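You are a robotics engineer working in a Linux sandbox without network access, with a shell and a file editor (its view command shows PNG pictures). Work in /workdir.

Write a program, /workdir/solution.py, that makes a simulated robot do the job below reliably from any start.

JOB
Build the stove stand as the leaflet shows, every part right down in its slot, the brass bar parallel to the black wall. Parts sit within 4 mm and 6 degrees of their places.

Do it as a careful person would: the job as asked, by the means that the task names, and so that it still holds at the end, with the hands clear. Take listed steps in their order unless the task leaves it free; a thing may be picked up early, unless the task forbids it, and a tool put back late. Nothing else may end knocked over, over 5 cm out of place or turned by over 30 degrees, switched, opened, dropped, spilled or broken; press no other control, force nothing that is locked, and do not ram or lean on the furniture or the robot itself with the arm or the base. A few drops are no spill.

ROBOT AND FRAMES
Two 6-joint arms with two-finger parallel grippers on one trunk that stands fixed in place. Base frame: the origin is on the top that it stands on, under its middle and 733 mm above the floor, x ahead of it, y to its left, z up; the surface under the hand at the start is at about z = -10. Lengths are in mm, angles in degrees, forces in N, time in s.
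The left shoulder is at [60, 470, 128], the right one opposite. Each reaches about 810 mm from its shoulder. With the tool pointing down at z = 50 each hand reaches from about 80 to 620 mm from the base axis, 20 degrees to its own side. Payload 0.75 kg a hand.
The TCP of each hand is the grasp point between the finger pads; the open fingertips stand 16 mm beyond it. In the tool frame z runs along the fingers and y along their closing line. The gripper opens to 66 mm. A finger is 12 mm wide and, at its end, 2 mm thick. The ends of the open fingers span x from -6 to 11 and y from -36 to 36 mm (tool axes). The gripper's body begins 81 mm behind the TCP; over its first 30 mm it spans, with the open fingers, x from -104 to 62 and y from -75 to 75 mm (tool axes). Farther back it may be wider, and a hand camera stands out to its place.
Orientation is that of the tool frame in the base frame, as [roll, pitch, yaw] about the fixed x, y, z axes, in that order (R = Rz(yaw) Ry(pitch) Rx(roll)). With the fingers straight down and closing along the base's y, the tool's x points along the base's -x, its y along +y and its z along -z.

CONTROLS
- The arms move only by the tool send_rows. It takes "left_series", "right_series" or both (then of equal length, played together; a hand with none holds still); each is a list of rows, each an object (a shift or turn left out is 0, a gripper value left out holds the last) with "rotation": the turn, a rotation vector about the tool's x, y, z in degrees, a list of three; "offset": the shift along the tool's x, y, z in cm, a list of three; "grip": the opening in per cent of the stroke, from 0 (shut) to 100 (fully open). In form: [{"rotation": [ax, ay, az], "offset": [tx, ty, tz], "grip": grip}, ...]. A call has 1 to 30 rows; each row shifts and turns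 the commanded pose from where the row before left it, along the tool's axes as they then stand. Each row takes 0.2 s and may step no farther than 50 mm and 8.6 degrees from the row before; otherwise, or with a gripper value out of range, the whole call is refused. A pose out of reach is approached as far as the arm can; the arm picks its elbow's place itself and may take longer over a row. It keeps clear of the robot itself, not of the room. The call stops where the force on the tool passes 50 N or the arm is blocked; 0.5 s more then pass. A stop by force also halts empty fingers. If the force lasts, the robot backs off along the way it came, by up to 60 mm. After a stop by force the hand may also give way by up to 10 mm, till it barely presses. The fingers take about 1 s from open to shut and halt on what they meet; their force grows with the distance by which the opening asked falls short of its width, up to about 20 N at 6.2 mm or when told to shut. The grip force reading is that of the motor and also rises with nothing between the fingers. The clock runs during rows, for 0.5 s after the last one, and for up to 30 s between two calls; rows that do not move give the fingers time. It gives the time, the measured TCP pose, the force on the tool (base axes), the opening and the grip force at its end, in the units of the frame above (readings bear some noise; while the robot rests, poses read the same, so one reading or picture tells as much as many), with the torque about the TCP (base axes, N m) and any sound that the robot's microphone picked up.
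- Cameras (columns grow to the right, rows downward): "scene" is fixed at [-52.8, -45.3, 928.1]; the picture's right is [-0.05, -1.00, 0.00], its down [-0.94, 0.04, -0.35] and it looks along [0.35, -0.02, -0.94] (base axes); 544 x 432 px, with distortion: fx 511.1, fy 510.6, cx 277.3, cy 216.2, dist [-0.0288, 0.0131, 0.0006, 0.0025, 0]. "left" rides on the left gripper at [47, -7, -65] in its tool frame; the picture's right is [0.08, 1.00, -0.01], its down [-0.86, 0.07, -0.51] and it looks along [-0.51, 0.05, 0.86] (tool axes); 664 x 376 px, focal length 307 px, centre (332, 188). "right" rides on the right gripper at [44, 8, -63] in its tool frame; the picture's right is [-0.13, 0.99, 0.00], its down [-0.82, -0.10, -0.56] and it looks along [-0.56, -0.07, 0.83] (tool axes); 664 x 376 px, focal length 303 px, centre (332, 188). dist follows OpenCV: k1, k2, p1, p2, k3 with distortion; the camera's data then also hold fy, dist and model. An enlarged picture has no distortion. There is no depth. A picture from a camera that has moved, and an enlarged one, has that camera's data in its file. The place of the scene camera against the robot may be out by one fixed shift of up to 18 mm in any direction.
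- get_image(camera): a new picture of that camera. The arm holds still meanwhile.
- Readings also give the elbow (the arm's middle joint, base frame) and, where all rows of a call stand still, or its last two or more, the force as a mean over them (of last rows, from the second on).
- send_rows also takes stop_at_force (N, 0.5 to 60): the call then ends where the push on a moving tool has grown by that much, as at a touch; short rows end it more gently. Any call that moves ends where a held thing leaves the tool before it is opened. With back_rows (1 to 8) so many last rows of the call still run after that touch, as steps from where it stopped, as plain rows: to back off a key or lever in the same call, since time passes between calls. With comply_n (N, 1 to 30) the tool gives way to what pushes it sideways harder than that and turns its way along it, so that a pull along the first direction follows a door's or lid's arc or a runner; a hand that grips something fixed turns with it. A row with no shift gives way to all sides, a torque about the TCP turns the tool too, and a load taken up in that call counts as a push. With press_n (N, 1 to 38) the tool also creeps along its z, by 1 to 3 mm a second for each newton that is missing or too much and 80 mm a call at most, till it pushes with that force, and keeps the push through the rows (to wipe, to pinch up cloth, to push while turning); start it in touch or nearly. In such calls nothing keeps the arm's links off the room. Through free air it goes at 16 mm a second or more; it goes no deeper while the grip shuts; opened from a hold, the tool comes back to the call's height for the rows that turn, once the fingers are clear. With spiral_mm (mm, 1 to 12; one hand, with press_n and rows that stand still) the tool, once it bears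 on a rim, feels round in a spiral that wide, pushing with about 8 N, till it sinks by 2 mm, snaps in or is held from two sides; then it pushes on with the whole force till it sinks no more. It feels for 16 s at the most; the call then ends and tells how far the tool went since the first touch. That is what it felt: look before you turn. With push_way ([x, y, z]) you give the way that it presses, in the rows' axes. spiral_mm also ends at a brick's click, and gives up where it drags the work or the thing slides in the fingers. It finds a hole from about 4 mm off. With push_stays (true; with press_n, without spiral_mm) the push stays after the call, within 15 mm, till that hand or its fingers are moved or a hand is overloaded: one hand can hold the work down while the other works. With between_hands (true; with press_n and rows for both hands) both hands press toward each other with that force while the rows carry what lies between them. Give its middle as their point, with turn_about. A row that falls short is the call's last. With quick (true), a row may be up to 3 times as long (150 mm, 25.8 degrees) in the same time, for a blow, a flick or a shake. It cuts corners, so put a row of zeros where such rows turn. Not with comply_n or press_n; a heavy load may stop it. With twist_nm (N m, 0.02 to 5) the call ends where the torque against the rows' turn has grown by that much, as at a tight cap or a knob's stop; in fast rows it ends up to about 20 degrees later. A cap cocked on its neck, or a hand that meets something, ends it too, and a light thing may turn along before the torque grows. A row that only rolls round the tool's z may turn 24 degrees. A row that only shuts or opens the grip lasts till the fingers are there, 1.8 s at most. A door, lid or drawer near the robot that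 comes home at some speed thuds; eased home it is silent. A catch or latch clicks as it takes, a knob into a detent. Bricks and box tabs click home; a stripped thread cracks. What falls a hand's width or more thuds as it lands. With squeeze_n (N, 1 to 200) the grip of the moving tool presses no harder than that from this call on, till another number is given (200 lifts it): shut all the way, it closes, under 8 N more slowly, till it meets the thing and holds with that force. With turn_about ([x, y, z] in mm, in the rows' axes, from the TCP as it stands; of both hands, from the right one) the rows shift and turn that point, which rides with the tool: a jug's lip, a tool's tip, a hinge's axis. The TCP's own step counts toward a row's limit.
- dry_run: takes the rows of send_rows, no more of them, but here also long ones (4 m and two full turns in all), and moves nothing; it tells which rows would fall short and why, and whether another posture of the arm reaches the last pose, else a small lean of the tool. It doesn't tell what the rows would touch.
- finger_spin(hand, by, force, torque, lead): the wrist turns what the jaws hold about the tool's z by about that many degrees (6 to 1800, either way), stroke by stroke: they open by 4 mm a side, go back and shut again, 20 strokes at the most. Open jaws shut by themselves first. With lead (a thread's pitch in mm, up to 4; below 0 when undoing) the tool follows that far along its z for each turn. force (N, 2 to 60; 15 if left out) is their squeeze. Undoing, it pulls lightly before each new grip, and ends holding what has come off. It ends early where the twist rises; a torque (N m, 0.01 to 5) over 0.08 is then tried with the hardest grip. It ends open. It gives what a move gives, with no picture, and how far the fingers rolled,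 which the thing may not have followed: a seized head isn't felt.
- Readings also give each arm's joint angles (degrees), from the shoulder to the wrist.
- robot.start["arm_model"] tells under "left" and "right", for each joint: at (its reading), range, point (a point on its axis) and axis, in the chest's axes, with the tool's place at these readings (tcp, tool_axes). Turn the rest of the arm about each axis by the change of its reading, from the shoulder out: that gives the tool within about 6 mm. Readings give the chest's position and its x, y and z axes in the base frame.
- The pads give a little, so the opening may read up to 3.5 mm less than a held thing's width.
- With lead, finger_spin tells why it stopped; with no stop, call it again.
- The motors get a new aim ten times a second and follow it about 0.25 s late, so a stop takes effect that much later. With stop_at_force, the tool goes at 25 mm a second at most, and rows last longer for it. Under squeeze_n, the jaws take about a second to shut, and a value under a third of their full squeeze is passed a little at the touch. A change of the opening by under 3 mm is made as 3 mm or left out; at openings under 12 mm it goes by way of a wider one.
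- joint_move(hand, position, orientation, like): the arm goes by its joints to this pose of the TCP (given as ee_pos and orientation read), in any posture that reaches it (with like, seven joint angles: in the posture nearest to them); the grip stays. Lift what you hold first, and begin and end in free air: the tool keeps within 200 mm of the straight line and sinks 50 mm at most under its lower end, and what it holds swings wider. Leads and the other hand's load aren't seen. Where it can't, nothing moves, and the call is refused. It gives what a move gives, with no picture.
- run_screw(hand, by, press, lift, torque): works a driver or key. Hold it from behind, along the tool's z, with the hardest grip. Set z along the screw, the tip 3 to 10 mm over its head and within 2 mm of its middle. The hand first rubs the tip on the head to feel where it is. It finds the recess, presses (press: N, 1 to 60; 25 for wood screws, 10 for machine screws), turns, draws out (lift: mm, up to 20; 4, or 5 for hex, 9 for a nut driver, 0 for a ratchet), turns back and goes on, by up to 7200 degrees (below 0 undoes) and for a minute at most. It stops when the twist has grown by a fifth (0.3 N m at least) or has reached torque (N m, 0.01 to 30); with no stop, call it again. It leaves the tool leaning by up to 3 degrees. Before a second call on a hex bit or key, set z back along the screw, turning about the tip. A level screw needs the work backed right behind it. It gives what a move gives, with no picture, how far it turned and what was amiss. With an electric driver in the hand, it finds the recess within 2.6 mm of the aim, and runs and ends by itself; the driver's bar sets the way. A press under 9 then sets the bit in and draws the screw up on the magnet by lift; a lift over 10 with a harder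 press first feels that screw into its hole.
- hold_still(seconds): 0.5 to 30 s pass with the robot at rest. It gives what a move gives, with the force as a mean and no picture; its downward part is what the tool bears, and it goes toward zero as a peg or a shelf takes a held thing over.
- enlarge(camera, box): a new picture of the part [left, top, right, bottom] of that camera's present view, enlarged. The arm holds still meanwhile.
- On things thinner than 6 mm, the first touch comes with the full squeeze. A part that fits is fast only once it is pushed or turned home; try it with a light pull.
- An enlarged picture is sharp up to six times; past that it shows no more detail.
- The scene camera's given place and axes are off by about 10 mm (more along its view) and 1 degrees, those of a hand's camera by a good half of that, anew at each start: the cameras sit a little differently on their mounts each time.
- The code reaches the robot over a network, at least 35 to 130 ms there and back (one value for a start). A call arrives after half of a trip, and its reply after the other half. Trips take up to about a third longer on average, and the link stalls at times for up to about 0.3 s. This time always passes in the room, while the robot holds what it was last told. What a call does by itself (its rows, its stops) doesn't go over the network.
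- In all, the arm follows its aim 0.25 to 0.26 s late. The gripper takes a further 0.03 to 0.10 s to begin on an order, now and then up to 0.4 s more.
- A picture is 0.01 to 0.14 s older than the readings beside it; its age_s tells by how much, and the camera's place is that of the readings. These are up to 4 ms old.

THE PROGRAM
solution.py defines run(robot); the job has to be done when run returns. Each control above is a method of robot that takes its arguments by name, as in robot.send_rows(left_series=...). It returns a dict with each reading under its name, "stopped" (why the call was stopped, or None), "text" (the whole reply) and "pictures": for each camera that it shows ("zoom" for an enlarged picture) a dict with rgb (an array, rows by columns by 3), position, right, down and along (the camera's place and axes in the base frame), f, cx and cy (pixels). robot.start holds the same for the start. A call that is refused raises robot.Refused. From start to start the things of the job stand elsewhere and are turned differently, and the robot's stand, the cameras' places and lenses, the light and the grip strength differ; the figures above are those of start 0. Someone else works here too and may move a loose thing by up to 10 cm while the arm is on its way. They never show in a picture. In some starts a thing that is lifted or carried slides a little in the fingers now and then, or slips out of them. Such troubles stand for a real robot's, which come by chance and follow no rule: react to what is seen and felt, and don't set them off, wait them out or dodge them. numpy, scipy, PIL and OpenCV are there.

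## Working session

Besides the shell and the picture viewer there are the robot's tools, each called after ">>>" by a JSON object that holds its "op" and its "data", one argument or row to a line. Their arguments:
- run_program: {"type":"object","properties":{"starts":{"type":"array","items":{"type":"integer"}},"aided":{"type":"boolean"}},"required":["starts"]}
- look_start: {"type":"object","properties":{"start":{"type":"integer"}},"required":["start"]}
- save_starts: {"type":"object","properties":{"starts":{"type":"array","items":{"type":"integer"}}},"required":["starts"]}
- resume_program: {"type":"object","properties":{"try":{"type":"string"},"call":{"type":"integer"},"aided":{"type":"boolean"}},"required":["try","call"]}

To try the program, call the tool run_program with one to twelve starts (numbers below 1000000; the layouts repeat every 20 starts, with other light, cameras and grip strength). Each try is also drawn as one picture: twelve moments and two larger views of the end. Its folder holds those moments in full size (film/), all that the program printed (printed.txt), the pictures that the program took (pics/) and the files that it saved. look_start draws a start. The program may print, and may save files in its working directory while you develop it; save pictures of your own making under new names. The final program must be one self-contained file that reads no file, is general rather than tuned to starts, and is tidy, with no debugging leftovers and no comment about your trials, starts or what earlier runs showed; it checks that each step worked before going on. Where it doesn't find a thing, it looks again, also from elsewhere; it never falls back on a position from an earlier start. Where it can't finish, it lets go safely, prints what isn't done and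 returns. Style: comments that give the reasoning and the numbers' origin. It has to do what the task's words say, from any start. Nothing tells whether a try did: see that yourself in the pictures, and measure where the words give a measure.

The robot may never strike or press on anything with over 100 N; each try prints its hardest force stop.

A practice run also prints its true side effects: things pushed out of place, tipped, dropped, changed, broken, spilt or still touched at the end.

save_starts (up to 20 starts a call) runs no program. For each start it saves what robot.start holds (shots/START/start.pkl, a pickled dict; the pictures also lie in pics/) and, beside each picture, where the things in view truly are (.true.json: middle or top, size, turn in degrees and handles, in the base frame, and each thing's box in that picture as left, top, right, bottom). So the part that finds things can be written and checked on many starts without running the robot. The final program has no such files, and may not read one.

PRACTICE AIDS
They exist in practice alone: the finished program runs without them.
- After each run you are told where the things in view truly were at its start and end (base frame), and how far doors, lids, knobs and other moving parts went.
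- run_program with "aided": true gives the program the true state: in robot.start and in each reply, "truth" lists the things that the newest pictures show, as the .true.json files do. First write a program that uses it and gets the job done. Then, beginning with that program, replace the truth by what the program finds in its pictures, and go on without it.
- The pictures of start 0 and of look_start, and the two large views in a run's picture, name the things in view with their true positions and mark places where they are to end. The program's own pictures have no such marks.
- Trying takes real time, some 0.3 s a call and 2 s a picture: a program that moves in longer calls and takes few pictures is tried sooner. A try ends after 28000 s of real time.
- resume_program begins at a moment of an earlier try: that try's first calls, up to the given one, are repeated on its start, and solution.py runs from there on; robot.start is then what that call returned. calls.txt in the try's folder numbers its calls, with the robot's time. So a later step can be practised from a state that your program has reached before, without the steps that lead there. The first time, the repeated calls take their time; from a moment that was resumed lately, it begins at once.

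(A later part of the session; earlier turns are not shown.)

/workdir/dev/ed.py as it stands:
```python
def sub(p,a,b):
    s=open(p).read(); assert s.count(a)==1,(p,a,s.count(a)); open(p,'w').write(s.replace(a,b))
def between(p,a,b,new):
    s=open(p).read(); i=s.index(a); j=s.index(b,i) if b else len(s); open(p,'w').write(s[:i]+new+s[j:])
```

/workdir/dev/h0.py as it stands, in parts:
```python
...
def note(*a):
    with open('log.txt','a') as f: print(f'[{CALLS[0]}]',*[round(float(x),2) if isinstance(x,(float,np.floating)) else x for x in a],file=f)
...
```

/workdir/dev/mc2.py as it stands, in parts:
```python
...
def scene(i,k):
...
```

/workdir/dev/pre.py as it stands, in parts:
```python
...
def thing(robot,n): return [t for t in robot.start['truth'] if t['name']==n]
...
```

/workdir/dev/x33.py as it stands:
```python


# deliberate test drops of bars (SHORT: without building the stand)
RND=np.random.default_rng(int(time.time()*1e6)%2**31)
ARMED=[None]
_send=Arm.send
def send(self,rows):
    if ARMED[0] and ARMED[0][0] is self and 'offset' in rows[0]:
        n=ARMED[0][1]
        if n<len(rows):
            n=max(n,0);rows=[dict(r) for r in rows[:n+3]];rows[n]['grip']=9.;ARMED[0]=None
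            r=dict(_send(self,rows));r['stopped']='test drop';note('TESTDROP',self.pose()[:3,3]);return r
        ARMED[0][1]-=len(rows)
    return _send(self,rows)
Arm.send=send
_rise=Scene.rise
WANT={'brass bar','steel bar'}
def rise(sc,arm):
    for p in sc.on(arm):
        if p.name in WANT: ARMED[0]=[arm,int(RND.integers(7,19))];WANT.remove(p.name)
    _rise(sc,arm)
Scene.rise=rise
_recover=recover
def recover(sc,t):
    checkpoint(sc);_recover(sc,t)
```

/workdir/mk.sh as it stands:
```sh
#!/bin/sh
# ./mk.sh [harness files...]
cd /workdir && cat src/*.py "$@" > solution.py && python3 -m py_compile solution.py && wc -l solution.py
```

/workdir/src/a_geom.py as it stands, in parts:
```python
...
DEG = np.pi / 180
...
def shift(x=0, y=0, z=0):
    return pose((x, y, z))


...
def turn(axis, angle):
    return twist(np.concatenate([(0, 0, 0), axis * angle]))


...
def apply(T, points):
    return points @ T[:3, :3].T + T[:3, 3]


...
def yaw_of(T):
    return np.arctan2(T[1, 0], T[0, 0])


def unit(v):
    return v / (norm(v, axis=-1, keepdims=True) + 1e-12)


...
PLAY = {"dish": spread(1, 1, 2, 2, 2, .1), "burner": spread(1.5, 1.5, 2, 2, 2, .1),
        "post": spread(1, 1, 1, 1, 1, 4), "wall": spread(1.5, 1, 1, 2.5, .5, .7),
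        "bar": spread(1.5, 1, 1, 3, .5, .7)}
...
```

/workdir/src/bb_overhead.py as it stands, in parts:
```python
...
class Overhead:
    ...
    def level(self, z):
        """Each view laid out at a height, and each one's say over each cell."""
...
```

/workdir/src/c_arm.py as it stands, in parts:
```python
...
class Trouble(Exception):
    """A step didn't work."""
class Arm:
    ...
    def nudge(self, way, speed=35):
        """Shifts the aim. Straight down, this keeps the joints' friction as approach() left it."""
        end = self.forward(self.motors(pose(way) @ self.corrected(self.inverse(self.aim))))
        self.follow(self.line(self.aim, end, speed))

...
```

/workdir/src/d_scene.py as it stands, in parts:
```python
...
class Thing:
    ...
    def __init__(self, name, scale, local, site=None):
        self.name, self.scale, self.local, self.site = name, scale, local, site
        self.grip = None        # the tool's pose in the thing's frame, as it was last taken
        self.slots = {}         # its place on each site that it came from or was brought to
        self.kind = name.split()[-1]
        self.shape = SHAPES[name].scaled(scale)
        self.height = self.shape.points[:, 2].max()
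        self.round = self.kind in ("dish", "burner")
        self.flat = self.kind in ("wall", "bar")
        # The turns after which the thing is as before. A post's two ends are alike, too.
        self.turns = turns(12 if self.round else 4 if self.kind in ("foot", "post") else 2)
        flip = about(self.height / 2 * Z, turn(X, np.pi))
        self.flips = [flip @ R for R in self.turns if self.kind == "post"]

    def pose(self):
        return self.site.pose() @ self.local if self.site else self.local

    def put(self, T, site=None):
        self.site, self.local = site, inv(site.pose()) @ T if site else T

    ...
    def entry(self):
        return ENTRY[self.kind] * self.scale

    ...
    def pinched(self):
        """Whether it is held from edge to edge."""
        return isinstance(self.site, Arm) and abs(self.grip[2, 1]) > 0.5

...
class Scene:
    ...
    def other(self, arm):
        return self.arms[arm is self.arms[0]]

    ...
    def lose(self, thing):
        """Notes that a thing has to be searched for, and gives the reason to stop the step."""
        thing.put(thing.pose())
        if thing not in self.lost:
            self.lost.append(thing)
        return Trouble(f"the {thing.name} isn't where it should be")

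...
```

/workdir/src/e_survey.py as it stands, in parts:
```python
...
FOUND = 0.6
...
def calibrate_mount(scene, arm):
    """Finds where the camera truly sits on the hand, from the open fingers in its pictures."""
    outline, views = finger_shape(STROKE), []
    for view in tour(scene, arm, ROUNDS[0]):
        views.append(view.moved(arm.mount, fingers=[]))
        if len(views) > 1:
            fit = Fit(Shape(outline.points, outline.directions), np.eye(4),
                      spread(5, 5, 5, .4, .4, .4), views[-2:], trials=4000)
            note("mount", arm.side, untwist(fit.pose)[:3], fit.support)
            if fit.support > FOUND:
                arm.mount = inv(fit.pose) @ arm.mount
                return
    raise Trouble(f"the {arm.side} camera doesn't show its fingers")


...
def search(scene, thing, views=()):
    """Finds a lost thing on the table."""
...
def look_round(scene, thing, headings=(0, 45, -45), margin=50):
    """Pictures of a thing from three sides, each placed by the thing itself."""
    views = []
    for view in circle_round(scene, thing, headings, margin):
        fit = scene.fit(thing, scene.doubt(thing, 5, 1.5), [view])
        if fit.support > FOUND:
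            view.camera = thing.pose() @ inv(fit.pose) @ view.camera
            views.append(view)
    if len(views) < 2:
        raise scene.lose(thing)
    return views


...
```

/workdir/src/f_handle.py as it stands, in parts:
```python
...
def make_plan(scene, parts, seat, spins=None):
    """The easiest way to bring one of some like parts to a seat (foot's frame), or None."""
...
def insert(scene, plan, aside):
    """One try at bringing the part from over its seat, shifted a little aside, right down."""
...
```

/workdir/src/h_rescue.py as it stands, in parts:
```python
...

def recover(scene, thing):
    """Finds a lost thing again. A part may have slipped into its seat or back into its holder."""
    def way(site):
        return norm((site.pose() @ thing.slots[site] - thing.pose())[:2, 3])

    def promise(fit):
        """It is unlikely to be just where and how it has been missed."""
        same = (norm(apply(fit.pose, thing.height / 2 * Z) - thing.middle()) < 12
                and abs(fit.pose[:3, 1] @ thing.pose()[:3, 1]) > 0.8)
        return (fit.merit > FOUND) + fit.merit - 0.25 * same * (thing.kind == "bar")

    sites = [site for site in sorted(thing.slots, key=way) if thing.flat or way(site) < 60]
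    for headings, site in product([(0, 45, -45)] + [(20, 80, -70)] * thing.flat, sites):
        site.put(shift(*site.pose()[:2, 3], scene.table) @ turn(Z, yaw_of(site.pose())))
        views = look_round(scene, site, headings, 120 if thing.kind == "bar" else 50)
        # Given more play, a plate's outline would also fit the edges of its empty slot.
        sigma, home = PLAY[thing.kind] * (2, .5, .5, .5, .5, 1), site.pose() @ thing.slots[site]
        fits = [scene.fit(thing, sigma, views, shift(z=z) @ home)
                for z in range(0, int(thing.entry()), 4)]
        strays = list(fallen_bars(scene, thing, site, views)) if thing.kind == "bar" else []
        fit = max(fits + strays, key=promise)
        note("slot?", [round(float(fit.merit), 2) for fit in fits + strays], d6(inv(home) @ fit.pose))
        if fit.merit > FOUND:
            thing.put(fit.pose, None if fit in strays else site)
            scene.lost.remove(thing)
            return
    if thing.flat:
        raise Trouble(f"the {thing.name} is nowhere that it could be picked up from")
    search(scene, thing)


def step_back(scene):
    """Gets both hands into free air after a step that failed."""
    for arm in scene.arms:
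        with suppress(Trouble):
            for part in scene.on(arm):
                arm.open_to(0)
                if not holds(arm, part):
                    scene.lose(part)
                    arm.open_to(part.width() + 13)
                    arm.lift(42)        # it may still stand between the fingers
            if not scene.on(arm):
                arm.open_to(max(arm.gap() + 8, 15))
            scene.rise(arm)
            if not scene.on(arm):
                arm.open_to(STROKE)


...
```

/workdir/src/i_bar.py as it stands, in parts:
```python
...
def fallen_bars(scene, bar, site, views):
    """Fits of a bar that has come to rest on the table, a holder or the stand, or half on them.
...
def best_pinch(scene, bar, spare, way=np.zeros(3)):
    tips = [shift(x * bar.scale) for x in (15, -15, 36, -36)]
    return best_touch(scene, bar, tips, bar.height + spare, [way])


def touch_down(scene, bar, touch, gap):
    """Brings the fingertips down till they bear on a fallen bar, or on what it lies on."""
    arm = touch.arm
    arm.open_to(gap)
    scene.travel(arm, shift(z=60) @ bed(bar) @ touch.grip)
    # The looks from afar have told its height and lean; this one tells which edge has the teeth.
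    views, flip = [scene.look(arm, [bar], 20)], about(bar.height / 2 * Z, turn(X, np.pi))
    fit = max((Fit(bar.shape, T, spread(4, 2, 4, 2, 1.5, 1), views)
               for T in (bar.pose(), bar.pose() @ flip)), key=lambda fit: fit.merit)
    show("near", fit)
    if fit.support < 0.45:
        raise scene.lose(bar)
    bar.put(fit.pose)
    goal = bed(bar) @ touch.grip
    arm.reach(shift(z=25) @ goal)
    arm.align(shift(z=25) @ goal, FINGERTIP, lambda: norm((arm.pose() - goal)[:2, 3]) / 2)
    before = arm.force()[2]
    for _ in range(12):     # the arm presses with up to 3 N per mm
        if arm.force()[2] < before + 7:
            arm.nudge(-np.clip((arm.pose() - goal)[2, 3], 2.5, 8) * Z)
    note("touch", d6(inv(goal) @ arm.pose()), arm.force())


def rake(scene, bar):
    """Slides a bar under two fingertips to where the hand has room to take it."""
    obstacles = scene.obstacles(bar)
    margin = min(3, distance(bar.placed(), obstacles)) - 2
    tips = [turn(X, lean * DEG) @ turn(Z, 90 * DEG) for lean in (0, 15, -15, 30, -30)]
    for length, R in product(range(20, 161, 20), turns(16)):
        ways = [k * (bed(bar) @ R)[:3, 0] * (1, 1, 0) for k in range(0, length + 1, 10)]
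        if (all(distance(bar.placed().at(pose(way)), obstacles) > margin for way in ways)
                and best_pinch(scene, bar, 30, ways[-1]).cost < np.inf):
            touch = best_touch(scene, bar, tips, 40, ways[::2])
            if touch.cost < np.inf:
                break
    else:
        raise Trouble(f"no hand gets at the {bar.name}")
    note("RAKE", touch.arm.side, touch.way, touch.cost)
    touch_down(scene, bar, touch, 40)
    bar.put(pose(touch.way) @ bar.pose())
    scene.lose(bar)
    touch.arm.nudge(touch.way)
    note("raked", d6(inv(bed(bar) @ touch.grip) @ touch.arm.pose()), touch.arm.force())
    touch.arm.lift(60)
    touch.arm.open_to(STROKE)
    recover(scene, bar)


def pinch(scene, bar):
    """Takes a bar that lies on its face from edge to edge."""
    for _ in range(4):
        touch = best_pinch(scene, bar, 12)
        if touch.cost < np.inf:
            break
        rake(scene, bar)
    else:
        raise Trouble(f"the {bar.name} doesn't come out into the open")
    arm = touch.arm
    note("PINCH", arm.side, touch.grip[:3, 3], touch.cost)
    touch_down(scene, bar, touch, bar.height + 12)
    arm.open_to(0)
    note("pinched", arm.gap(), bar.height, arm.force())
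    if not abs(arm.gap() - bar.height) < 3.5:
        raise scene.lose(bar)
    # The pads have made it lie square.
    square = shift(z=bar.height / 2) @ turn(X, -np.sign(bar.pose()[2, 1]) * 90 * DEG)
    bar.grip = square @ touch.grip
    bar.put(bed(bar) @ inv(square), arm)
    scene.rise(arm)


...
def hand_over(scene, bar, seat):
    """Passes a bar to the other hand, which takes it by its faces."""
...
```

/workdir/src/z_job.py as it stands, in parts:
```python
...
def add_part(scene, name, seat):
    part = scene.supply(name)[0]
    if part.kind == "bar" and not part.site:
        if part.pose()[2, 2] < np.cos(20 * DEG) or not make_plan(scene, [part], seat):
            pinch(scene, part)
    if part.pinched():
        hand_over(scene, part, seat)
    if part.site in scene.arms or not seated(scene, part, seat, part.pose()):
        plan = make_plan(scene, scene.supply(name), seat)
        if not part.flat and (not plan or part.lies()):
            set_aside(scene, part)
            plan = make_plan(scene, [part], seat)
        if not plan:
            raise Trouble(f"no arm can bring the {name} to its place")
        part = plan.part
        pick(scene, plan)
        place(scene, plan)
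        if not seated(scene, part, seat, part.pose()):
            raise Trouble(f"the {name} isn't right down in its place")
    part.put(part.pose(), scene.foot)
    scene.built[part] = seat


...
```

```bash
cd /workdir && python3 - <<'E'
import sys; sys.path.insert(0,'dev')
from ed import *
between('src/h_rescue.py','def recover(','def step_back','''def recover(scene, thing):
    """Finds a lost thing again. A part may have slipped into its seat or back into its holder."""
    def way(site):
        return norm((site.pose() @ thing.slots[site] - thing.pose())[:2, 3])

    def promise(fit):
        """An empty slot can look like a plate, so it counts against a pose that it was in vain."""
        return fit.merit - 0.12 * sum(norm(apply(fit.pose - T, thing.height / 2 * Z)) < 12
                                      and abs(fit.pose[:3, 1] @ T[:3, 1]) > 0.8
                                      for T in thing.misses)

    sites = [site for site in sorted(thing.slots, key=way) if thing.flat or way(site) < 60]
    found = {}      # the fits, each with the site in whose slot it is
    for headings, site in product([(0, 45, -45)] + [(20, 80, -70)] * thing.flat, sites):
        views = look_round(scene, site, headings, 120 if thing.kind == "bar" else 50)
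        for height in range(0, int(thing.entry()), 4):
            fit = scene.fit(thing, PLAY[thing.kind] * (2, .5, .5, .5, .5, 1), views,
                            shift(z=height) @ site.pose() @ thing.slots[site])
            if (fit.merit if thing.flat else promise(fit)) > FOUND:
                found[fit] = site
        if thing.kind == "bar":
            found.update(dict.fromkeys(fallen_bars(scene, thing, site, views)))
        note("slot?", [(round(float(promise(fit)), 2), int(bool(s))) for fit, s in found.items()])
        if any(promise(fit) > 0.7 for fit in found):
            break
    if found:
        fit = max(found, key=promise)
        thing.put(fit.pose, found[fit])
        scene.lost.remove(thing)
    elif thing.flat:
        raise Trouble(f"the {thing.name} is nowhere that it could be picked up from")
    else:
        search(scene, thing)


''')
sub('src/d_scene.py','''        self.kind = name''','''        self.misses = []        # the poses at which it was expected and was not
        self.kind = name''')
sub('src/d_scene.py','''        thing.put(thing.pose())
        if thing not in self.lost:
''','''        thing.put(thing.pose())
        thing.misses.append(thing.pose())
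        if thing not in self.lost:
''')
sub('src/e_survey.py','''    """Pictures of a thing from three sides, each placed by the thing itself."""''','''    """Pictures of a holder or the foot from three sides, each placed by it as it stands level."""''')
sub('src/e_survey.py','''        if fit.support > FOUND:
            view.camera = thing.pose()''','''        if fit.support > FOUND:
            if not views:
                thing.put(shift(*fit.pose[:2, 3], scene.table) @ turn(Z, yaw_of(fit.pose)))
            view.camera = thing.pose()''')
sub('src/i_bar.py','''    scene.lose(bar)
    touch.arm.nudge''','''    scene.lost.append(bar)      # it need not follow the fingers
    touch.arm.nudge''')
between('src/i_bar.py','def pinch(','    note("PINCH"','''def pinch(scene, bar, touch):
    """Takes a bar that lies on its face from edge to edge."""
    arm = touch.arm
''')
open('src/i_bar.py','a').write('''

def right_bar(scene, bar, seat):
    """Deals with a bar that has slipped from the fingers, till it can be fitted like any other."""
    for _ in range(5):
        if bar.pinched():
            hand_over(scene, bar, seat)
        if bar.site or bar.pose()[2, 2] > np.cos(20 * DEG) and make_plan(scene, [bar], seat):
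            return
        touch = best_pinch(scene, bar, 12)
        if touch.cost < np.inf:
            pinch(scene, bar, touch)
        else:
            rake(scene, bar)
    raise Trouble(f"the {bar.name} doesn't come out into the open")
''')
between('src/z_job.py','    if part.kind == "bar" and not part.site:','    if part.site in scene.arms or not seated','''    if part.kind == "bar":
        right_bar(scene, part, seat)
''')
E
grep -n -A4 "^def apply" src/a_geom.py; ./mk.sh dev/h0.py dev/x33.py;  grep -E "slot\?|near|RAKE|raked|touch|PINCH|pinched" runs/034_start62/log.txt | tail -28 | cut -c1-150; python3 mont.py /tmp/m.png 3 0.7 $(ls runs/034_start62/ov/0[4-6]*near0.jpg)
```

```text
55:def apply(T, points):
56-    return points @ T[:3, :3].T + T[:3, 3]
57-
58-
59-def blend(A, B, share):
2294 solution.py
[523] slot? [0.31, 0.31, 0.28] [-10.54  -0.05  -0.36   1.29   0.04  -0.29]
[531] slot? [0.3, 0.24, 0.2] [-4.98  1.24 -0.32 -5.01  0.04  0.09]
[541] slot? [0.24, 0.28, 0.19] [ 3.98  0.22  4.3   1.79 -0.06 -0.02]
[547] slot? [0.4, 0.42, 0.56, 0.64, 0.63] [103.26  81.34 -10.74  95.17  -7.5   -6.64]
[547] RAKE right [ 15.29 -12.89   0.  ] 0.66
[550]     near [-0.28  0.27  0.89 -4.45  0.36 -0.35] sup 0.82 205
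[555] touch [-0.28 -3.17 -2.72  0.39 -0.38 -0.19] [ 0.  -2.2 10.4]
[556] raked [-10.69   5.86   0.01   0.06  -1.01   0.16] [-2.9  4.4  7.6]
[564] slot? [0.23, 0.29, 0.22] [-0.28 -0.08  3.8   1.43 -0.13  0.62]
[570] slot? [0.4, 0.4, 0.55] [-1.7   0.38  7.14  0.08  0.02 -0.1 ]
[577] slot? [0.28, 0.28, 0.27] [-0.14 -0.2  -0.48  1.7   0.11 -0.45]
[585] slot? [0.24, 0.22, 0.23, 0.7] [108.27  82.5  -10.32  96.23  -4.8   -7.11]
[585] RAKE right [  9.66 -17.51  -0.  ] 0.68
[589]     near [ 1.92  0.09  5.73 -5.32 -0.99  1.6 ] sup 0.83 157
[596] touch [-2.49 -3.54 -2.27  0.46 -1.26 -0.02] [ 0.4 -1.8 13.8]
[597] raked [-9.46 -1.86 -0.33  0.36 -1.62 -0.05] [ 3.3  5.7 14.8]
[605] slot? [0.24, 0.29, 0.23] [-0.35 -0.24  3.99 -0.34 -0.14  1.06]
[611] slot? [0.4, 0.41, 0.4, 0.71, 0.61, 0.62] [115.22  75.8  -10.38  96.18  -6.25  -5.96]
[611] RAKE right [ 15.57 -12.55  -0.  ] 0.64
[614]     near [ 2.96  0.4   7.65 -5.27 -1.61  0.19] sup 0.7 121
[619] touch [-2.5  -3.41 -2.26  0.59 -0.61 -0.03] [-0.3 -0.4 10.9]
[620] raked [-5.35 -0.09 -1.5   0.56 -0.86  0.26] [-2.  -0.7 10.4]
[628] slot? [0.21, 0.28, 0.23] [-2.62 -0.15  3.68  2.17 -0.07  0.93]
[634] slot? [0.39, 0.42, 0.39, 0.68, 0.61] [128.77  64.68 -10.34  96.1  -15.79 -13.63]
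[634] PINCH right [39.18  0.   16.  ] 1.83
[637]     near [ 7.29  0.44 10.65 -6.32 -2.09 -0.01] sup 0.93 131
[645] touch [-1.29 -0.27  1.35 -0.34  0.62 -0.24] [ 0.3  1.  10.3]
[646] pinched 21.7 22.42 [-1.  -1.4 13.1]
```

View /tmp/m.png

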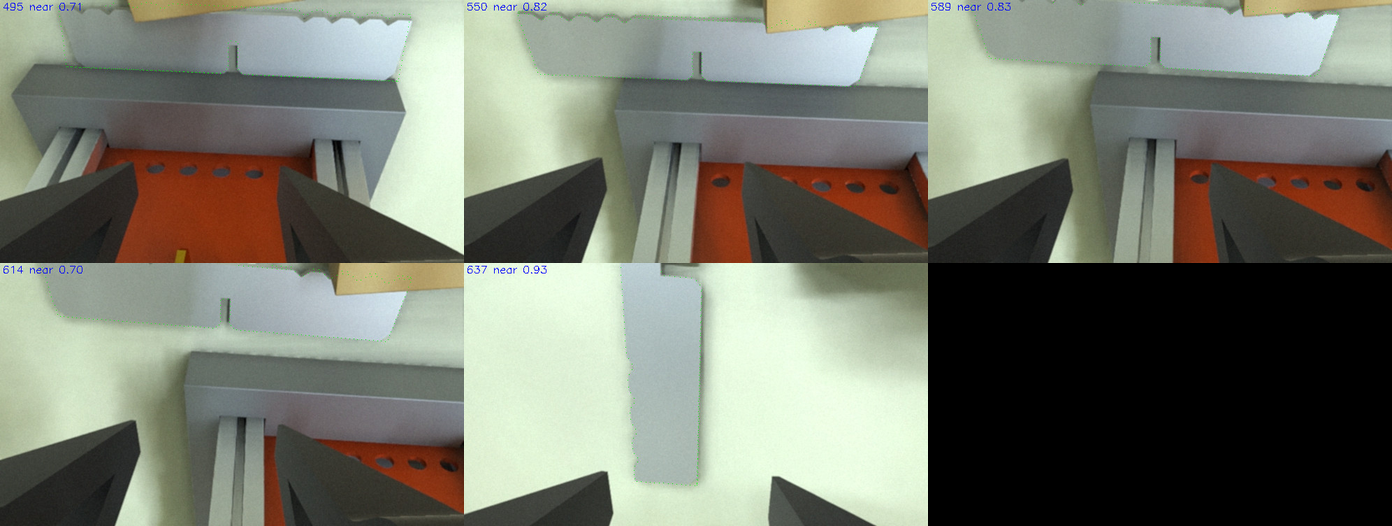

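```bash
cd /workdir && python3 - <<'E'
import sys; sys.path.insert(0,'dev')
from ed import *
sub('src/i_bar.py','    touch.arm.nudge(touch.way)\n','    touch.arm.nudge(touch.way + 8 * unit(touch.way))        # the soft arm falls short by so much\n')
E
./mk.sh dev/h0.py dev/x33.py
```

```text
2294 solution.py
```

>>> {"op": "run_program", "data": {
  "starts": [61,63,66,68,69,71,73,75,76,77,78,79]
}}

```text
start 61: the program ran to its end; ended at 789 s after 473 calls; force stops 0; side effects: none; picture: runs/035_start61/film.png
truly, at the start (base frame, mm): cast foot middle [421.0, -88.0, 5.0], turned -92.0 degrees; priming dish middle [223.0, 110.0, 0.0], turned 136.0 degrees; purple burner middle [201.0, 9.0, 12.0], turned 35.0 degrees; grooved post middle [403.0, 249.0, 51.0], turned 97.0 degrees; grooved post middle [410.0, 192.0, 51.0], turned -80.0 degrees; grooved post middle [417.0, 135.0, 51.0], turned -80.0 degrees; grooved post middle [423.0, 78.0, 51.0], turned 97.0 degrees; vented wall middle [257.0, -464.0, 38.0], turned 163.0 degrees; vented wall middle [270.0, -423.0, 38.0], turned 163.0 degrees; vented wall middle [283.0, -381.0, 38.0], turned 163.0 degrees; port wall middle [295.0, -342.0, 38.0], turned 163.0 degrees; brass cross bar middle [321.0, -257.0, 18.0], turned 163.0 degrees; steel cross bar middle [309.0, -298.0, 18.0], turned -17.0 degrees; post holder middle [413.0, 163.0, 4.0], turned -83.0 degrees; plate holder middle [289.0, -360.0, 3.0], turned -107.0 degrees; leaflet middle [693.0, 9.0, 134.0], turned -104.0 degrees
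truly, at the end (base frame, mm): cast foot middle [279.0, -37.0, 5.0], turned -74.0 degrees; priming dish middle [280.0, -37.0, 21.0], turned -121.0 degrees; purple burner middle [281.0, -37.0, 35.0], turned 51.0 degrees; grooved post middle [352.0, -78.0, 50.0], turned 16.0 degrees; grooved post middle [238.0, -110.0, 50.0], turned -74.0 degrees; grooved post middle [321.0, 36.0, 50.0], turned -74.0 degrees; grooved post middle [206.0, 5.0, 50.0], turned 106.0 degrees; vented wall middle [262.0, 21.0, 59.0], turned 16.0 degrees; vented wall middle [469.0, -167.0, 31.0], turned -151.0 degrees; vented wall middle [283.0, -382.0, 38.0], turned 163.0 degrees; port wall middle [295.0, -342.0, 38.0], turned 163.0 degrees; brass cross bar middle [321.0, -257.0, 18.0], turned 163.0 degrees; steel cross bar middle [308.0, -299.0, 18.0], turned -17.0 degrees; plate holder middle [289.0, -361.0, 3.0], turned -107.0 degrees; post holder middle [404.0, 169.0, 4.0], turned -82.0 degrees
Not done: the red wall doesn't show in the fingers.
Parts still to be fitted: red wall, red wall, black wall, brass bar, steel bar

start 63: the program ran to its end; ended at 1003 s after 557 calls; force stops 0; side effects: none; picture: runs/035_start63/film.png
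truly, at the start (base frame, mm): cast foot middle [225.0, 63.0, 10.0], turned 76.0 degrees; priming dish middle [286.0, 240.0, 6.0], turned -148.0 degrees; purple burner middle [365.0, -65.0, 16.0], turned 161.0 degrees; grooved post middle [442.0, 282.0, 51.0], turned 58.0 degrees; grooved post middle [420.0, 236.0, 51.0], turned 149.0 degrees; grooved post middle [399.0, 190.0, 51.0], turned 65.0 degrees; grooved post middle [377.0, 144.0, 51.0], turned 161.0 degrees; vented wall middle [228.0, -330.0, 39.0], turned 166.0 degrees; vented wall middle [238.0, -292.0, 39.0], turned 166.0 degrees; vented wall middle [247.0, -255.0, 39.0], turned 166.0 degrees; port wall middle [257.0, -218.0, 39.0], turned 166.0 degrees; brass cross bar middle [276.0, -143.0, 21.0], turned 166.0 degrees; steel cross bar middle [267.0, -180.0, 21.0], turned 166.0 degrees; plate holder middle [252.0, -236.0, 8.0], turned -104.0 degrees; post holder middle [409.0, 213.0, 9.0], turned -115.0 degrees; leaflet middle [648.0, 28.0, 136.0], turned -112.0 degrees
truly, at the end (base frame, mm): cast foot middle [200.0, -5.0, 10.0], turned 82.0 degrees; priming dish middle [201.0, -4.0, 24.0], turned -128.0 degrees; purple burner middle [201.0, -5.0, 36.0], turned -27.0 degrees; grooved post middle [140.0, -50.0, 50.0], turned -8.0 degrees; grooved post middle [244.0, -65.0, 50.0], turned -98.0 degrees; grooved post middle [260.0, 39.0, 50.0], turned -8.0 degrees; grooved post middle [156.0, 55.0, 50.0], turned 81.0 degrees; vented wall middle [208.0, 47.0, 58.0], turned -8.0 degrees; vented wall middle [253.0, -13.0, 58.0], turned -99.0 degrees; vented wall middle [192.0, -58.0, 58.0], turned 171.0 degrees; port wall middle [148.0, 3.0, 57.0], turned -98.0 degrees; brass cross bar middle [200.0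, -5.0, 92.0], turned 81.0 degrees; steel cross bar middle [200.0, -5.0, 92.0], turned 171.0 degrees; plate holder middle [255.0, -231.0, 8.0], turned -105.0 degrees; post holder middle [400.0, 221.0, 9.0], turned -117.0 degrees
The stand is built.

start 66: the program ran to its end; ended at 1448 s after 631 calls; force stops 0; side effects: ss bar0 was dropped, not set down; picture: runs/035_start66/film.png
truly, at the start (base frame, mm): cast foot middle [276.0, 18.0, 5.0], turned 22.0 degrees; priming dish middle [388.0, 102.0, 1.0], turned 10.0 degrees; purple burner middle [150.0, 275.0, 11.0], turned -116.0 degrees; grooved post middle [348.0, 326.0, 46.0], turned 104.0 degrees; grooved post middle [360.0, 277.0, 46.0], turned 104.0 degrees; grooved post middle [373.0, 228.0, 46.0], turned 104.0 degrees; grooved post middle [385.0, 178.0, 46.0], turned -161.0 degrees; vented wall middle [414.0, -363.0, 34.0], turned -143.0 degrees; vented wall middle [391.0, -331.0, 34.0], turned -143.0 degrees; vented wall middle [368.0, -300.0, 34.0], turned -143.0 degrees; port wall middle [345.0, -269.0, 34.0], turned -143.0 degrees; brass cross bar middle [299.0, -207.0, 16.0], turned -143.0 degrees; steel cross bar middle [322.0, -238.0, 16.0], turned -143.0 degrees; plate holder middle [356.0, -285.0, 3.0], turned -53.0 degrees; post holder middle [366.0, 252.0, 4.0], turned -76.0 degrees; leaflet middle [699.0, -8.0, 140.0], turned -77.0 degrees
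truly, at the end (base frame, mm): cast foot middle [275.0, 16.0, 5.0], turned 23.0 degrees; priming dish middle [274.0, 16.0, 19.0], turned 66.0 degrees; purple burner middle [274.0, 17.0, 31.0], turned -122.0 degrees; grooved post middle [247.0, -54.0, 45.0], turned 23.0 degrees; grooved post middle [206.0, 44.0, 45.0], turned 113.0 degrees; grooved post middle [302.0, 86.0, 45.0], turned 113.0 degrees; grooved post middle [344.0, -12.0, 45.0], turned -157.0 degrees; vented wall middle [296.0, -33.0, 53.0], turned -157.0 degrees; vented wall middle [254.0, 65.0, 53.0], turned 23.0 degrees; vented wall middle [323.0, 38.0, 53.0], turned 113.0 degrees; port wall middle [227.0, -4.0, 53.0], turned -67.0 degrees; brass cross bar middle [290.0, -105.0, -6.0], turned -154.0 degrees; steel cross bar middle [323.0, -241.0, 16.0], turned -144.0 degrees; plate holder middle [357.0, -288.0, 3.0], turned -54.0 degrees; post holder middle [364.0, 255.0, 4.0], turned -76.0 degrees
Not done: the brass bar isn't where it should be.
Parts still to be fitted: brass bar, steel bar

start 68: the program ran to its end; ended at 1117 s after 632 calls; force stops 0; side effects: none; picture: runs/035_start68/film.png
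truly, at the start (base frame, mm): cast foot middle [340.0, 83.0, 9.0], turned 101.0 degrees; priming dish middle [214.0, 203.0, 6.0], turned -167.0 degrees; purple burner middle [253.0, 351.0, 14.0], turned 162.0 degrees; grooved post middle [427.0, 334.0, 45.0], turned 78.0 degrees; grooved post middle [417.0, 291.0, 45.0], turned 78.0 degrees; grooved post middle [408.0, 248.0, 45.0], turned 78.0 degrees; grooved post middle [399.0, 204.0, 45.0], turned 78.0 degrees; vented wall middle [383.0, -238.0, 35.0], turned -178.0 degrees; vented wall middle [382.0, -204.0, 35.0], turned -178.0 degrees; vented wall middle [381.0, -170.0, 35.0], turned -178.0 degrees; port wall middle [380.0, -138.0, 35.0], turned -178.0 degrees; brass cross bar middle [377.0, -70.0, 19.0], turned -178.0 degrees; steel cross bar middle [378.0, -103.0, 19.0], turned -178.0 degrees; post holder middle [413.0, 269.0, 8.0], turned -102.0 degrees; leaflet middle [595.0, 59.0, 116.0], turned -80.0 degrees; plate holder middle [380.0, -154.0, 7.0], turned -88.0 degrees
truly, at the end (base frame, mm): cast foot middle [227.0, -12.0, 9.0], turned 176.0 degrees; priming dish middle [226.0, -11.0, 21.0], turned -80.0 degrees; purple burner middle [226.0, -12.0, 32.0], turned -141.0 degrees; grooved post middle [269.0, -62.0, 44.0], turned -5.0 degrees; grooved post middle [185.0, 37.0, 44.0], turned 85.0 degrees; grooved post middle [177.0, -55.0, 44.0], turned -4.0 degrees; grooved post middle [276.0, 30.0, 44.0], turned -4.0 degrees; vented wall middle [230.0, 33.0, 51.0], turned -5.0 degrees; vented wall middle [273.0, -16.0, 51.0], turned -94.0 degrees; vented wall middle [222.0, -59.0, 51.0], turned 176.0 degrees; port wall middle [181.0, -9.0, 51.0], turned -95.0 degrees; brass cross bar middle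 [226.0, -12.0, 81.0], turned -95.0 degrees; steel cross bar middle [226.0, -12.0, 81.0], turned -4.0 degrees; post holder middle [408.0, 269.0, 8.0], turned -102.0 degrees; plate holder middle [380.0, -157.0, 7.0], turned -89.0 degrees
The stand is built.

start 69: the program ran to its end; ended at 1165 s after 610 calls; force stops 0; side effects: none; picture: runs/035_start69/film.png
truly, at the start (base frame, mm): cast foot middle [213.0, 0.0, 11.0], turned -172.0 degrees; priming dish middle [361.0, -4.0, 7.0], turned -85.0 degrees; purple burner middle [267.0, 259.0, 16.0], turned -92.0 degrees; grooved post middle [398.0, 334.0, 48.0], turned 87.0 degrees; grooved post middle [396.0, 288.0, 48.0], turned 87.0 degrees; grooved post middle [393.0, 242.0, 48.0], turned 87.0 degrees; grooved post middle [391.0, 196.0, 48.0], turned 87.0 degrees; vented wall middle [306.0, -317.0, 37.0], turned -168.0 degrees; vented wall middle [298.0, -283.0, 37.0], turned -168.0 degrees; vented wall middle [291.0, -249.0, 37.0], turned -168.0 degrees; port wall middle [284.0, -216.0, 37.0], turned -168.0 degrees; brass cross bar middle [269.0, -146.0, 21.0], turned -168.0 degrees; steel cross bar middle [276.0, -181.0, 21.0], turned -168.0 degrees; post holder middle [395.0, 265.0, 10.0], turned -93.0 degrees; plate holder middle [287.0, -232.0, 9.0], turned -78.0 degrees; leaflet middle [558.0, -17.0, 130.0], turned -95.0 degrees
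truly, at the end (base frame, mm): cast foot middle [213.0, 0.0, 11.0], turned -172.0 degrees; priming dish middle [213.0, 0.0, 24.0], turned -51.0 degrees; purple burner middle [213.0, -1.0, 35.0], turned -114.0 degrees; grooved post middle [267.0, -41.0, 47.0], turned 9.0 degrees; grooved post middle [173.0, -55.0, 47.0], turned 8.0 degrees; grooved post middle [253.0, 54.0, 47.0], turned 8.0 degrees; grooved post middle [159.0, 40.0, 47.0], turned 8.0 degrees; vented wall middle [206.0, 46.0, 54.0], turned 8.0 degrees; vented wall middle [260.0, 6.0, 54.0], turned -81.0 degrees; vented wall middle [221.0, -48.0, 54.0], turned -171.0 degrees; port wall middle [165.0, -7.0, 54.0], turned -81.0 degrees; brass cross bar middle [213.0, -1.0, 85.0], turned -81.0 degrees; steel cross bar middle [213.0, -1.0, 85.0], turned 8.0 degrees; post holder middle [393.0, 266.0, 10.0], turned -93.0 degrees; plate holder middle [290.0, -236.0, 9.0], turned -79.0 degrees
The stand is built.

start 71: the program ran to its end; ended at 1165 s after 661 calls; force stops 0; side effects: none; picture: runs/035_start71/film.png
truly, at the start (base frame, mm): cast foot middle [439.0, -70.0, 3.0], turned -114.0 degrees; priming dish middle [205.0, 181.0, -1.0], turned -153.0 degrees; purple burner middle [465.0, 371.0, 9.0], turned 177.0 degrees; grooved post middle [569.0, 194.0, 44.0], turned 152.0 degrees; grooved post middle [543.0, 151.0, 44.0], turned -31.0 degrees; grooved post middle [517.0, 108.0, 44.0], turned 59.0 degrees; grooved post middle [491.0, 66.0, 44.0], turned -28.0 degrees; vented wall middle [399.0, -416.0, 32.0], turned -175.0 degrees; vented wall middle [395.0, -378.0, 32.0], turned -176.0 degrees; vented wall middle [392.0, -340.0, 32.0], turned -175.0 degrees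; port wall middle [389.0, -304.0, 32.0], turned -175.0 degrees; brass cross bar middle [383.0, -226.0, 14.0], turned -175.0 degrees; steel cross bar middle [386.0, -264.0, 14.0], turned -175.0 degrees; plate holder middle [391.0, -321.0, 1.0], turned -85.0 degrees
truly, at the end (base frame, mm): cast foot middle [297.0, -24.0, 3.0], turned -145.0 degrees; priming dish middle [297.0, -24.0, 17.0], turned -25.0 degrees; purple burner middle [297.0, -25.0, 29.0], turned -60.0 degrees; grooved post middle [283.0, -97.0, 43.0], turned 125.0 degrees; grooved post middle [369.0, -37.0, 43.0], turned -55.0 degrees; grooved post middle [224.0, -11.0, 43.0], turned 35.0 degrees; grooved post middle [310.0, 49.0, 43.0], turned 35.0 degrees; vented wall middle [339.0, 6.0, 50.0], turned 124.0 degrees; vented wall middle [266.0, 19.0, 50.0], turned 35.0 degrees; vented wall middle [325.0, -68.0, 50.0], turned -146.0 degrees; port wall middle [253.0, -53.0, 50.0], turned -56.0 degrees; brass cross bar middle [295.0, -23.0, 84.0], turned -56.0 degrees; steel cross bar middle [295.0, -24.0, 84.0], turned -146.0 degrees; plate holder middle [390.0, -323.0, 1.0], turned -85.0 degrees
The stand is built.

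start 73: the program ran to its end; ended at 1271 s after 680 calls; force stops 0; side effects: none; picture: runs/035_start73/film.png
truly, at the start (base frame, mm): cast foot middle [408.0, -60.0, 5.0], turned -93.0 degrees; priming dish middle [224.0, -74.0, 1.0], turned -83.0 degrees; purple burner middle [271.0, 376.0, 10.0], turned -78.0 degrees; grooved post middle [254.0, 275.0, 43.0], turned 179.0 degrees; grooved post middle [255.0, 228.0, 43.0], turned 91.0 degrees; grooved post middle [255.0, 181.0, 43.0], turned -95.0 degrees; grooved post middle [256.0, 134.0, 43.0], turned 177.0 degrees; vented wall middle [405.0, -414.0, 32.0], turned 169.0 degrees; vented wall middle [412.0, -379.0, 32.0], turned 169.0 degrees; vented wall middle [419.0, -344.0, 32.0], turned 169.0 degrees; port wall middle [426.0, -309.0, 32.0], turned 169.0 degrees; brass cross bar middle [440.0, -239.0, 15.0], turned 169.0 degrees; steel cross bar middle [433.0, -274.0, 15.0], turned 169.0 degrees; post holder middle [255.0, 204.0, 4.0], turned -89.0 degrees; leaflet middle [617.0, 11.0, 120.0], turned -92.0 degrees; plate holder middle [423.0, -326.0, 3.0], turned -101.0 degrees
truly, at the end (base frame, mm): cast foot middle [325.0, -10.0, 5.0], turned -73.0 degrees; priming dish middle [326.0, -10.0, 18.0], turned -67.0 degrees; purple burner middle [326.0, -10.0, 29.0], turned 60.0 degrees; grooved post middle [292.0, -71.0, 42.0], turned 107.0 degrees; grooved post middle [357.0, 51.0, 42.0], turned 107.0 degrees; grooved post middle [264.0, 23.0, 42.0], turned -73.0 degrees; grooved post middle [385.0, -42.0, 42.0], turned 17.0 degrees; vented wall middle [371.0, 4.0, 49.0], turned 106.0 degrees; vented wall middle [311.0, 37.0, 49.0], turned 18.0 degrees; vented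 wall middle [338.0, -56.0, 49.0], turned -163.0 degrees; port wall middle [277.0, -23.0, 49.0], turned -73.0 degrees; brass cross bar middle [325.0, -9.0, 80.0], turned 106.0 degrees; steel cross bar middle [325.0, -9.0, 80.0], turned 17.0 degrees; plate holder middle [422.0, -330.0, 3.0], turned -101.0 degrees; post holder middle [254.0, 208.0, 4.0], turned -90.0 degrees
The stand is built.

start 75: the program ran to its end; ended at 977 s after 547 calls; force stops 0; side effects: none; picture: runs/035_start75/film.png
truly, at the start (base frame, mm): cast foot middle [270.0, 73.0, 12.0], turned 98.0 degrees; priming dish middle [503.0, -16.0, 8.0], turned -6.0 degrees; purple burner middle [205.0, 347.0, 18.0], turned -174.0 degrees; grooved post middle [476.0, 346.0, 52.0], turned -172.0 degrees; grooved post middle [485.0, 297.0, 52.0], turned 100.0 degrees; grooved post middle [493.0, 248.0, 52.0], turned 100.0 degrees; grooved post middle [502.0, 200.0, 52.0], turned 100.0 degrees; vented wall middle [548.0, -392.0, 40.0], turned -151.0 degrees; vented wall middle [530.0, -360.0, 40.0], turned -151.0 degrees; vented wall middle [512.0, -327.0, 40.0], turned -151.0 degrees; port wall middle [493.0, -294.0, 40.0], turned -151.0 degrees; brass cross bar middle [457.0, -229.0, 23.0], turned -151.0 degrees; steel cross bar middle [475.0, -261.0, 23.0], turned -151.0 degrees; post holder middle [489.0, 273.0, 11.0], turned -80.0 degrees; plate holder middle [503.0, -311.0, 10.0], turned -61.0 degrees; leaflet middle [706.0, 84.0, 129.0], turned -101.0 degrees
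truly, at the end (base frame, mm): cast foot middle [238.0, 7.0, 12.0], turned 109.0 degrees; priming dish middle [239.0, 8.0, 26.0], turned 36.0 degrees; purple burner middle [238.0, 8.0, 37.0], turned 175.0 degrees; grooved post middle [304.0, -25.0, 51.0], turned 109.0 degrees; grooved post middle [207.0, -59.0, 51.0], turned 19.0 degrees; grooved post middle [270.0, 72.0, 51.0], turned 19.0 degrees; grooved post middle [173.0, 38.0, 51.0], turned 19.0 degrees; vented wall middle [255.0, -42.0, 58.0], turned -161.0 degrees; vented wall middle [287.0, 23.0, 58.0], turned 109.0 degrees; vented wall middle [221.0, 55.0, 58.0], turned 19.0 degrees; port wall middle [189.0, -10.0, 58.0], turned -71.0 degrees; brass cross bar middle [238.0, 7.0, 92.0], turned 109.0 degrees; steel cross bar middle [237.0, 7.0, 92.0], turned -161.0 degrees; plate holder middle [501.0, -312.0, 10.0], turned -60.0 degrees; post holder middle [485.0, 276.0, 11.0], turned -80.0 degrees
The stand is built.

start 76: the program ran to its end; ended at 1024 s after 598 calls; force stops 0; side effects: none; picture: runs/035_start76/film.png
truly, at the start (base frame, mm): cast foot middle [360.0, -19.0, 11.0], turned 80.0 degrees; priming dish middle [365.0, 411.0, 6.0], turned -5.0 degrees; purple burner middle [197.0, 299.0, 17.0], turned -39.0 degrees; grooved post middle [418.0, 293.0, 56.0], turned 82.0 degrees; grooved post middle [409.0, 238.0, 56.0], turned -98.0 degrees; grooved post middle [400.0, 182.0, 56.0], turned -4.0 degrees; grooved post middle [391.0, 126.0, 56.0], turned -15.0 degrees; vented wall middle [198.0, -359.0, 43.0], turned 152.0 degrees; vented wall middle [217.0, -321.0, 43.0], turned 152.0 degrees; vented wall middle [237.0, -283.0, 43.0], turned 152.0 degrees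; port wall middle [257.0, -245.0, 43.0], turned 152.0 degrees; brass cross bar middle [297.0, -169.0, 23.0], turned 152.0 degrees; steel cross bar middle [277.0, -207.0, 23.0], turned 152.0 degrees; plate holder middle [247.0, -264.0, 8.0], turned -118.0 degrees; post holder middle [404.0, 210.0, 10.0], turned -99.0 degrees; leaflet middle [687.0, -159.0, 135.0], turned -101.0 degrees
truly, at the end (base frame, mm): cast foot middle [244.0, -3.0, 11.0], turned 110.0 degrees; priming dish middle [245.0, -2.0, 26.0], turned 47.0 degrees; purple burner middle [244.0, -2.0, 40.0], turned 161.0 degrees; grooved post middle [319.0, -38.0, 55.0], turned 19.0 degrees; grooved post middle [208.0, -78.0, 55.0], turned -160.0 degrees; grooved post middle [169.0, 32.0, 55.0], turned -70.0 degrees; grooved post middle [279.0, 72.0, 55.0], turned -70.0 degrees; vented wall middle [224.0, 51.0, 64.0], turned 20.0 degrees; vented wall middle [300.0, 17.0, 64.0], turned 110.0 degrees; vented wall middle [264.0, -57.0, 64.0], turned -160.0 degrees; port wall middle [189.0, -23.0, 64.0], turned -70.0 degrees; brass cross bar middle [244.0, -3.0, 102.0], turned -70.0 degrees; steel cross bar middle [245.0, -3.0, 102.0], turned -160.0 degrees; plate holder middle [244.0, -271.0, 8.0], turned -117.0 degrees; post holder middle [397.0, 215.0, 10.0], turned -100.0 degrees
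The stand is built.

start 77: the program ran to its end; ended at 1182 s after 656 calls; force stops 0; side effects: none; picture: runs/035_start77/film.png
truly, at the start (base frame, mm): cast foot middle [370.0, 126.0, 6.0], turned -167.0 degrees; priming dish middle [231.0, 152.0, 2.0], turned 112.0 degrees; purple burner middle [183.0, 319.0, 12.0], turned 11.0 degrees; grooved post middle [273.0, 416.0, 45.0], turned 93.0 degrees; grooved post middle [279.0, 368.0, 45.0], turned 104.0 degrees; grooved post middle [286.0, 320.0, 45.0], turned 98.0 degrees; grooved post middle [293.0, 272.0, 45.0], turned 98.0 degrees; vented wall middle [323.0, -254.0, 34.0], turned -168.0 degrees; vented wall middle [315.0, -217.0, 34.0], turned -168.0 degrees; vented wall middle [307.0, -181.0, 34.0], turned -168.0 degrees; port wall middle [300.0, -147.0, 34.0], turned -168.0 degrees; brass cross bar middle [284.0, -73.0, 16.0], turned -168.0 degrees; steel cross bar middle [292.0, -109.0, 16.0], turned -168.0 degrees; plate holder middle [303.0, -163.0, 4.0], turned -78.0 degrees; leaflet middle [606.0, 26.0, 135.0], turned -78.0 degrees; post holder middle [283.0, 344.0, 5.0], turned -82.0 degrees
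truly, at the end (base frame, mm): cast foot middle [213.0, 27.0, 6.0], turned -158.0 degrees; priming dish middle [213.0, 27.0, 19.0], turned 136.0 degrees; purple burner middle [213.0, 27.0, 31.0], turned 127.0 degrees; grooved post middle [184.0, -39.0, 44.0], turned 21.0 degrees; grooved post middle [278.0, -2.0, 44.0], turned 21.0 degrees; grooved post middle [241.0, 92.0, 44.0], turned 22.0 degrees; grooved post middle [147.0, 55.0, 44.0], turned 112.0 degrees; vented wall middle [193.0, 73.0, 51.0], turned 22.0 degrees; vented wall middle [260.0, 46.0, 51.0], turned 112.0 degrees; vented wall middle [232.0, -20.0, 51.0], turned -158.0 degrees; port wall middle [166.0, 8.0, 51.0], turned -68.0 degrees; brass cross bar middle [212.0, 27.0, 84.0], turned 112.0 degrees; steel cross bar middle [212.0, 27.0, 84.0], turned 22.0 degrees; post holder middle [282.0, 346.0, 5.0], turned -82.0 degrees; plate holder middle [304.0, -174.0, 4.0], turned -78.0 degrees
The stand is built.

start 78: the program ran to its end; ended at 1486 s after 738 calls; force stops 0; side effects: none; picture: runs/035_start78/film.png
truly, at the start (base frame, mm): cast foot middle [297.0, 5.0, 7.0], turned 167.0 degrees; priming dish middle [219.0, 399.0, 3.0], turned -112.0 degrees; purple burner middle [107.0, 228.0, 12.0], turned -51.0 degrees; grooved post middle [369.0, 271.0, 44.0], turned 157.0 degrees; grooved post middle [350.0, 230.0, 44.0], turned 68.0 degrees; grooved post middle [331.0, 189.0, 44.0], turned 65.0 degrees; grooved post middle [311.0, 147.0, 44.0], turned 65.0 degrees; vented wall middle [281.0, -305.0, 33.0], turned -168.0 degrees; vented wall middle [274.0, -272.0, 33.0], turned -168.0 degrees; vented wall middle [267.0, -238.0, 33.0], turned -168.0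 degrees; port wall middle [261.0, -206.0, 33.0], turned -168.0 degrees; brass cross bar middle [247.0, -136.0, 17.0], turned -168.0 degrees; steel cross bar middle [254.0, -170.0, 17.0], turned -168.0 degrees; post holder middle [340.0, 209.0, 6.0], turned -115.0 degrees; plate holder middle [264.0, -221.0, 5.0], turned -78.0 degrees; leaflet middle [586.0, 133.0, 120.0], turned -88.0 degrees
truly, at the end (base frame, mm): cast foot middle [285.0, -16.0, 7.0], turned 169.0 degrees; priming dish middle [286.0, -15.0, 20.0], turned 144.0 degrees; purple burner middle [286.0, -15.0, 31.0], turned -32.0 degrees; grooved post middle [323.0, -71.0, 43.0], turned -101.0 degrees; grooved post middle [230.0, -53.0, 43.0], turned -101.0 degrees; grooved post middle [341.0, 22.0, 43.0], turned -11.0 degrees; grooved post middle [248.0, 40.0, 43.0], turned -11.0 degrees; vented wall middle [294.0, 31.0, 50.0], turned -11.0 degrees; vented wall middle [332.0, -24.0, 50.0], turned -101.0 degrees; vented wall middle [277.0, -63.0, 50.0], turned 169.0 degrees; port wall middle [239.0, -6.0, 50.0], turned -101.0 degrees; brass cross bar middle [287.0, -10.0, 81.0], turned -100.0 degrees; steel cross bar middle [308.0, -66.0, 89.0], turned 179.0 degrees; post holder middle [338.0, 210.0, 6.0], turned -114.0 degrees; plate holder middle [264.0, -218.0, 5.0], turned -79.0 degrees
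Not done: the steel bar isn't where it should be.
Parts still to be fitted: steel bar

start 79: the program ran to its end; ended at 986 s after 567 calls; force stops 0; side effects: none; picture: runs/035_start79/film.png
truly, at the start (base frame, mm): cast foot middle [331.0, 6.0, 7.0], turned 158.0 degrees; priming dish middle [180.0, 70.0, 3.0], turned 142.0 degrees; purple burner middle [318.0, 395.0, 13.0], turned 136.0 degrees; grooved post middle [376.0, 308.0, 47.0], turned 89.0 degrees; grooved post middle [376.0, 258.0, 47.0], turned -177.0 degrees; grooved post middle [375.0, 209.0, 47.0], turned 89.0 degrees; grooved post middle [374.0, 159.0, 47.0], turned 89.0 degrees; vented wall middle [261.0, -337.0, 36.0], turned -170.0 degrees; vented wall middle [255.0, -300.0, 36.0], turned -170.0 degrees; vented wall middle [248.0, -263.0, 36.0], turned -170.0 degrees; port wall middle [242.0, -227.0, 36.0], turned -170.0 degrees; brass cross bar middle [228.0, -151.0, 18.0], turned -170.0 degrees; steel cross bar middle [235.0, -188.0, 18.0], turned -170.0 degrees; plate holder middle [245.0, -244.0, 5.0], turned -80.0 degrees; post holder middle [375.0, 234.0, 6.0], turned -91.0 degrees; leaflet middle [596.0, -36.0, 131.0], turned -83.0 degrees
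truly, at the end (base frame, mm): cast foot middle [284.0, -23.0, 7.0], turned 174.0 degrees; priming dish middle [284.0, -22.0, 21.0], turned 169.0 degrees; purple burner middle [283.0, -23.0, 33.0], turned -80.0 degrees; grooved post middle [330.0, -80.0, 46.0], turned 174.0 degrees; grooved post middle [227.0, -68.0, 46.0], turned 84.0 degrees; grooved post middle [341.0, 23.0, 46.0], turned -6.0 degrees; grooved post middle [238.0, 34.0, 46.0], turned -6.0 degrees; vented wall middle [290.0, 28.0, 54.0], turned -6.0 degrees; vented wall middle [336.0, -28.0, 54.0], turned -96.0 degrees; vented wall middle [279.0, -75.0, 54.0], turned 174.0 degrees; port wall middle [232.0, -17.0, 54.0], turned -96.0 degrees; brass cross bar middle [285.0, -23.0, 87.0], turned -96.0 degrees; steel cross bar middle [285.0, -22.0, 87.0], turned -7.0 degrees; plate holder middle [246.0, -242.0, 5.0], turned -81.0 degrees; post holder middle [373.0, 236.0, 6.0], turned -90.0 degrees
The stand is built.
```

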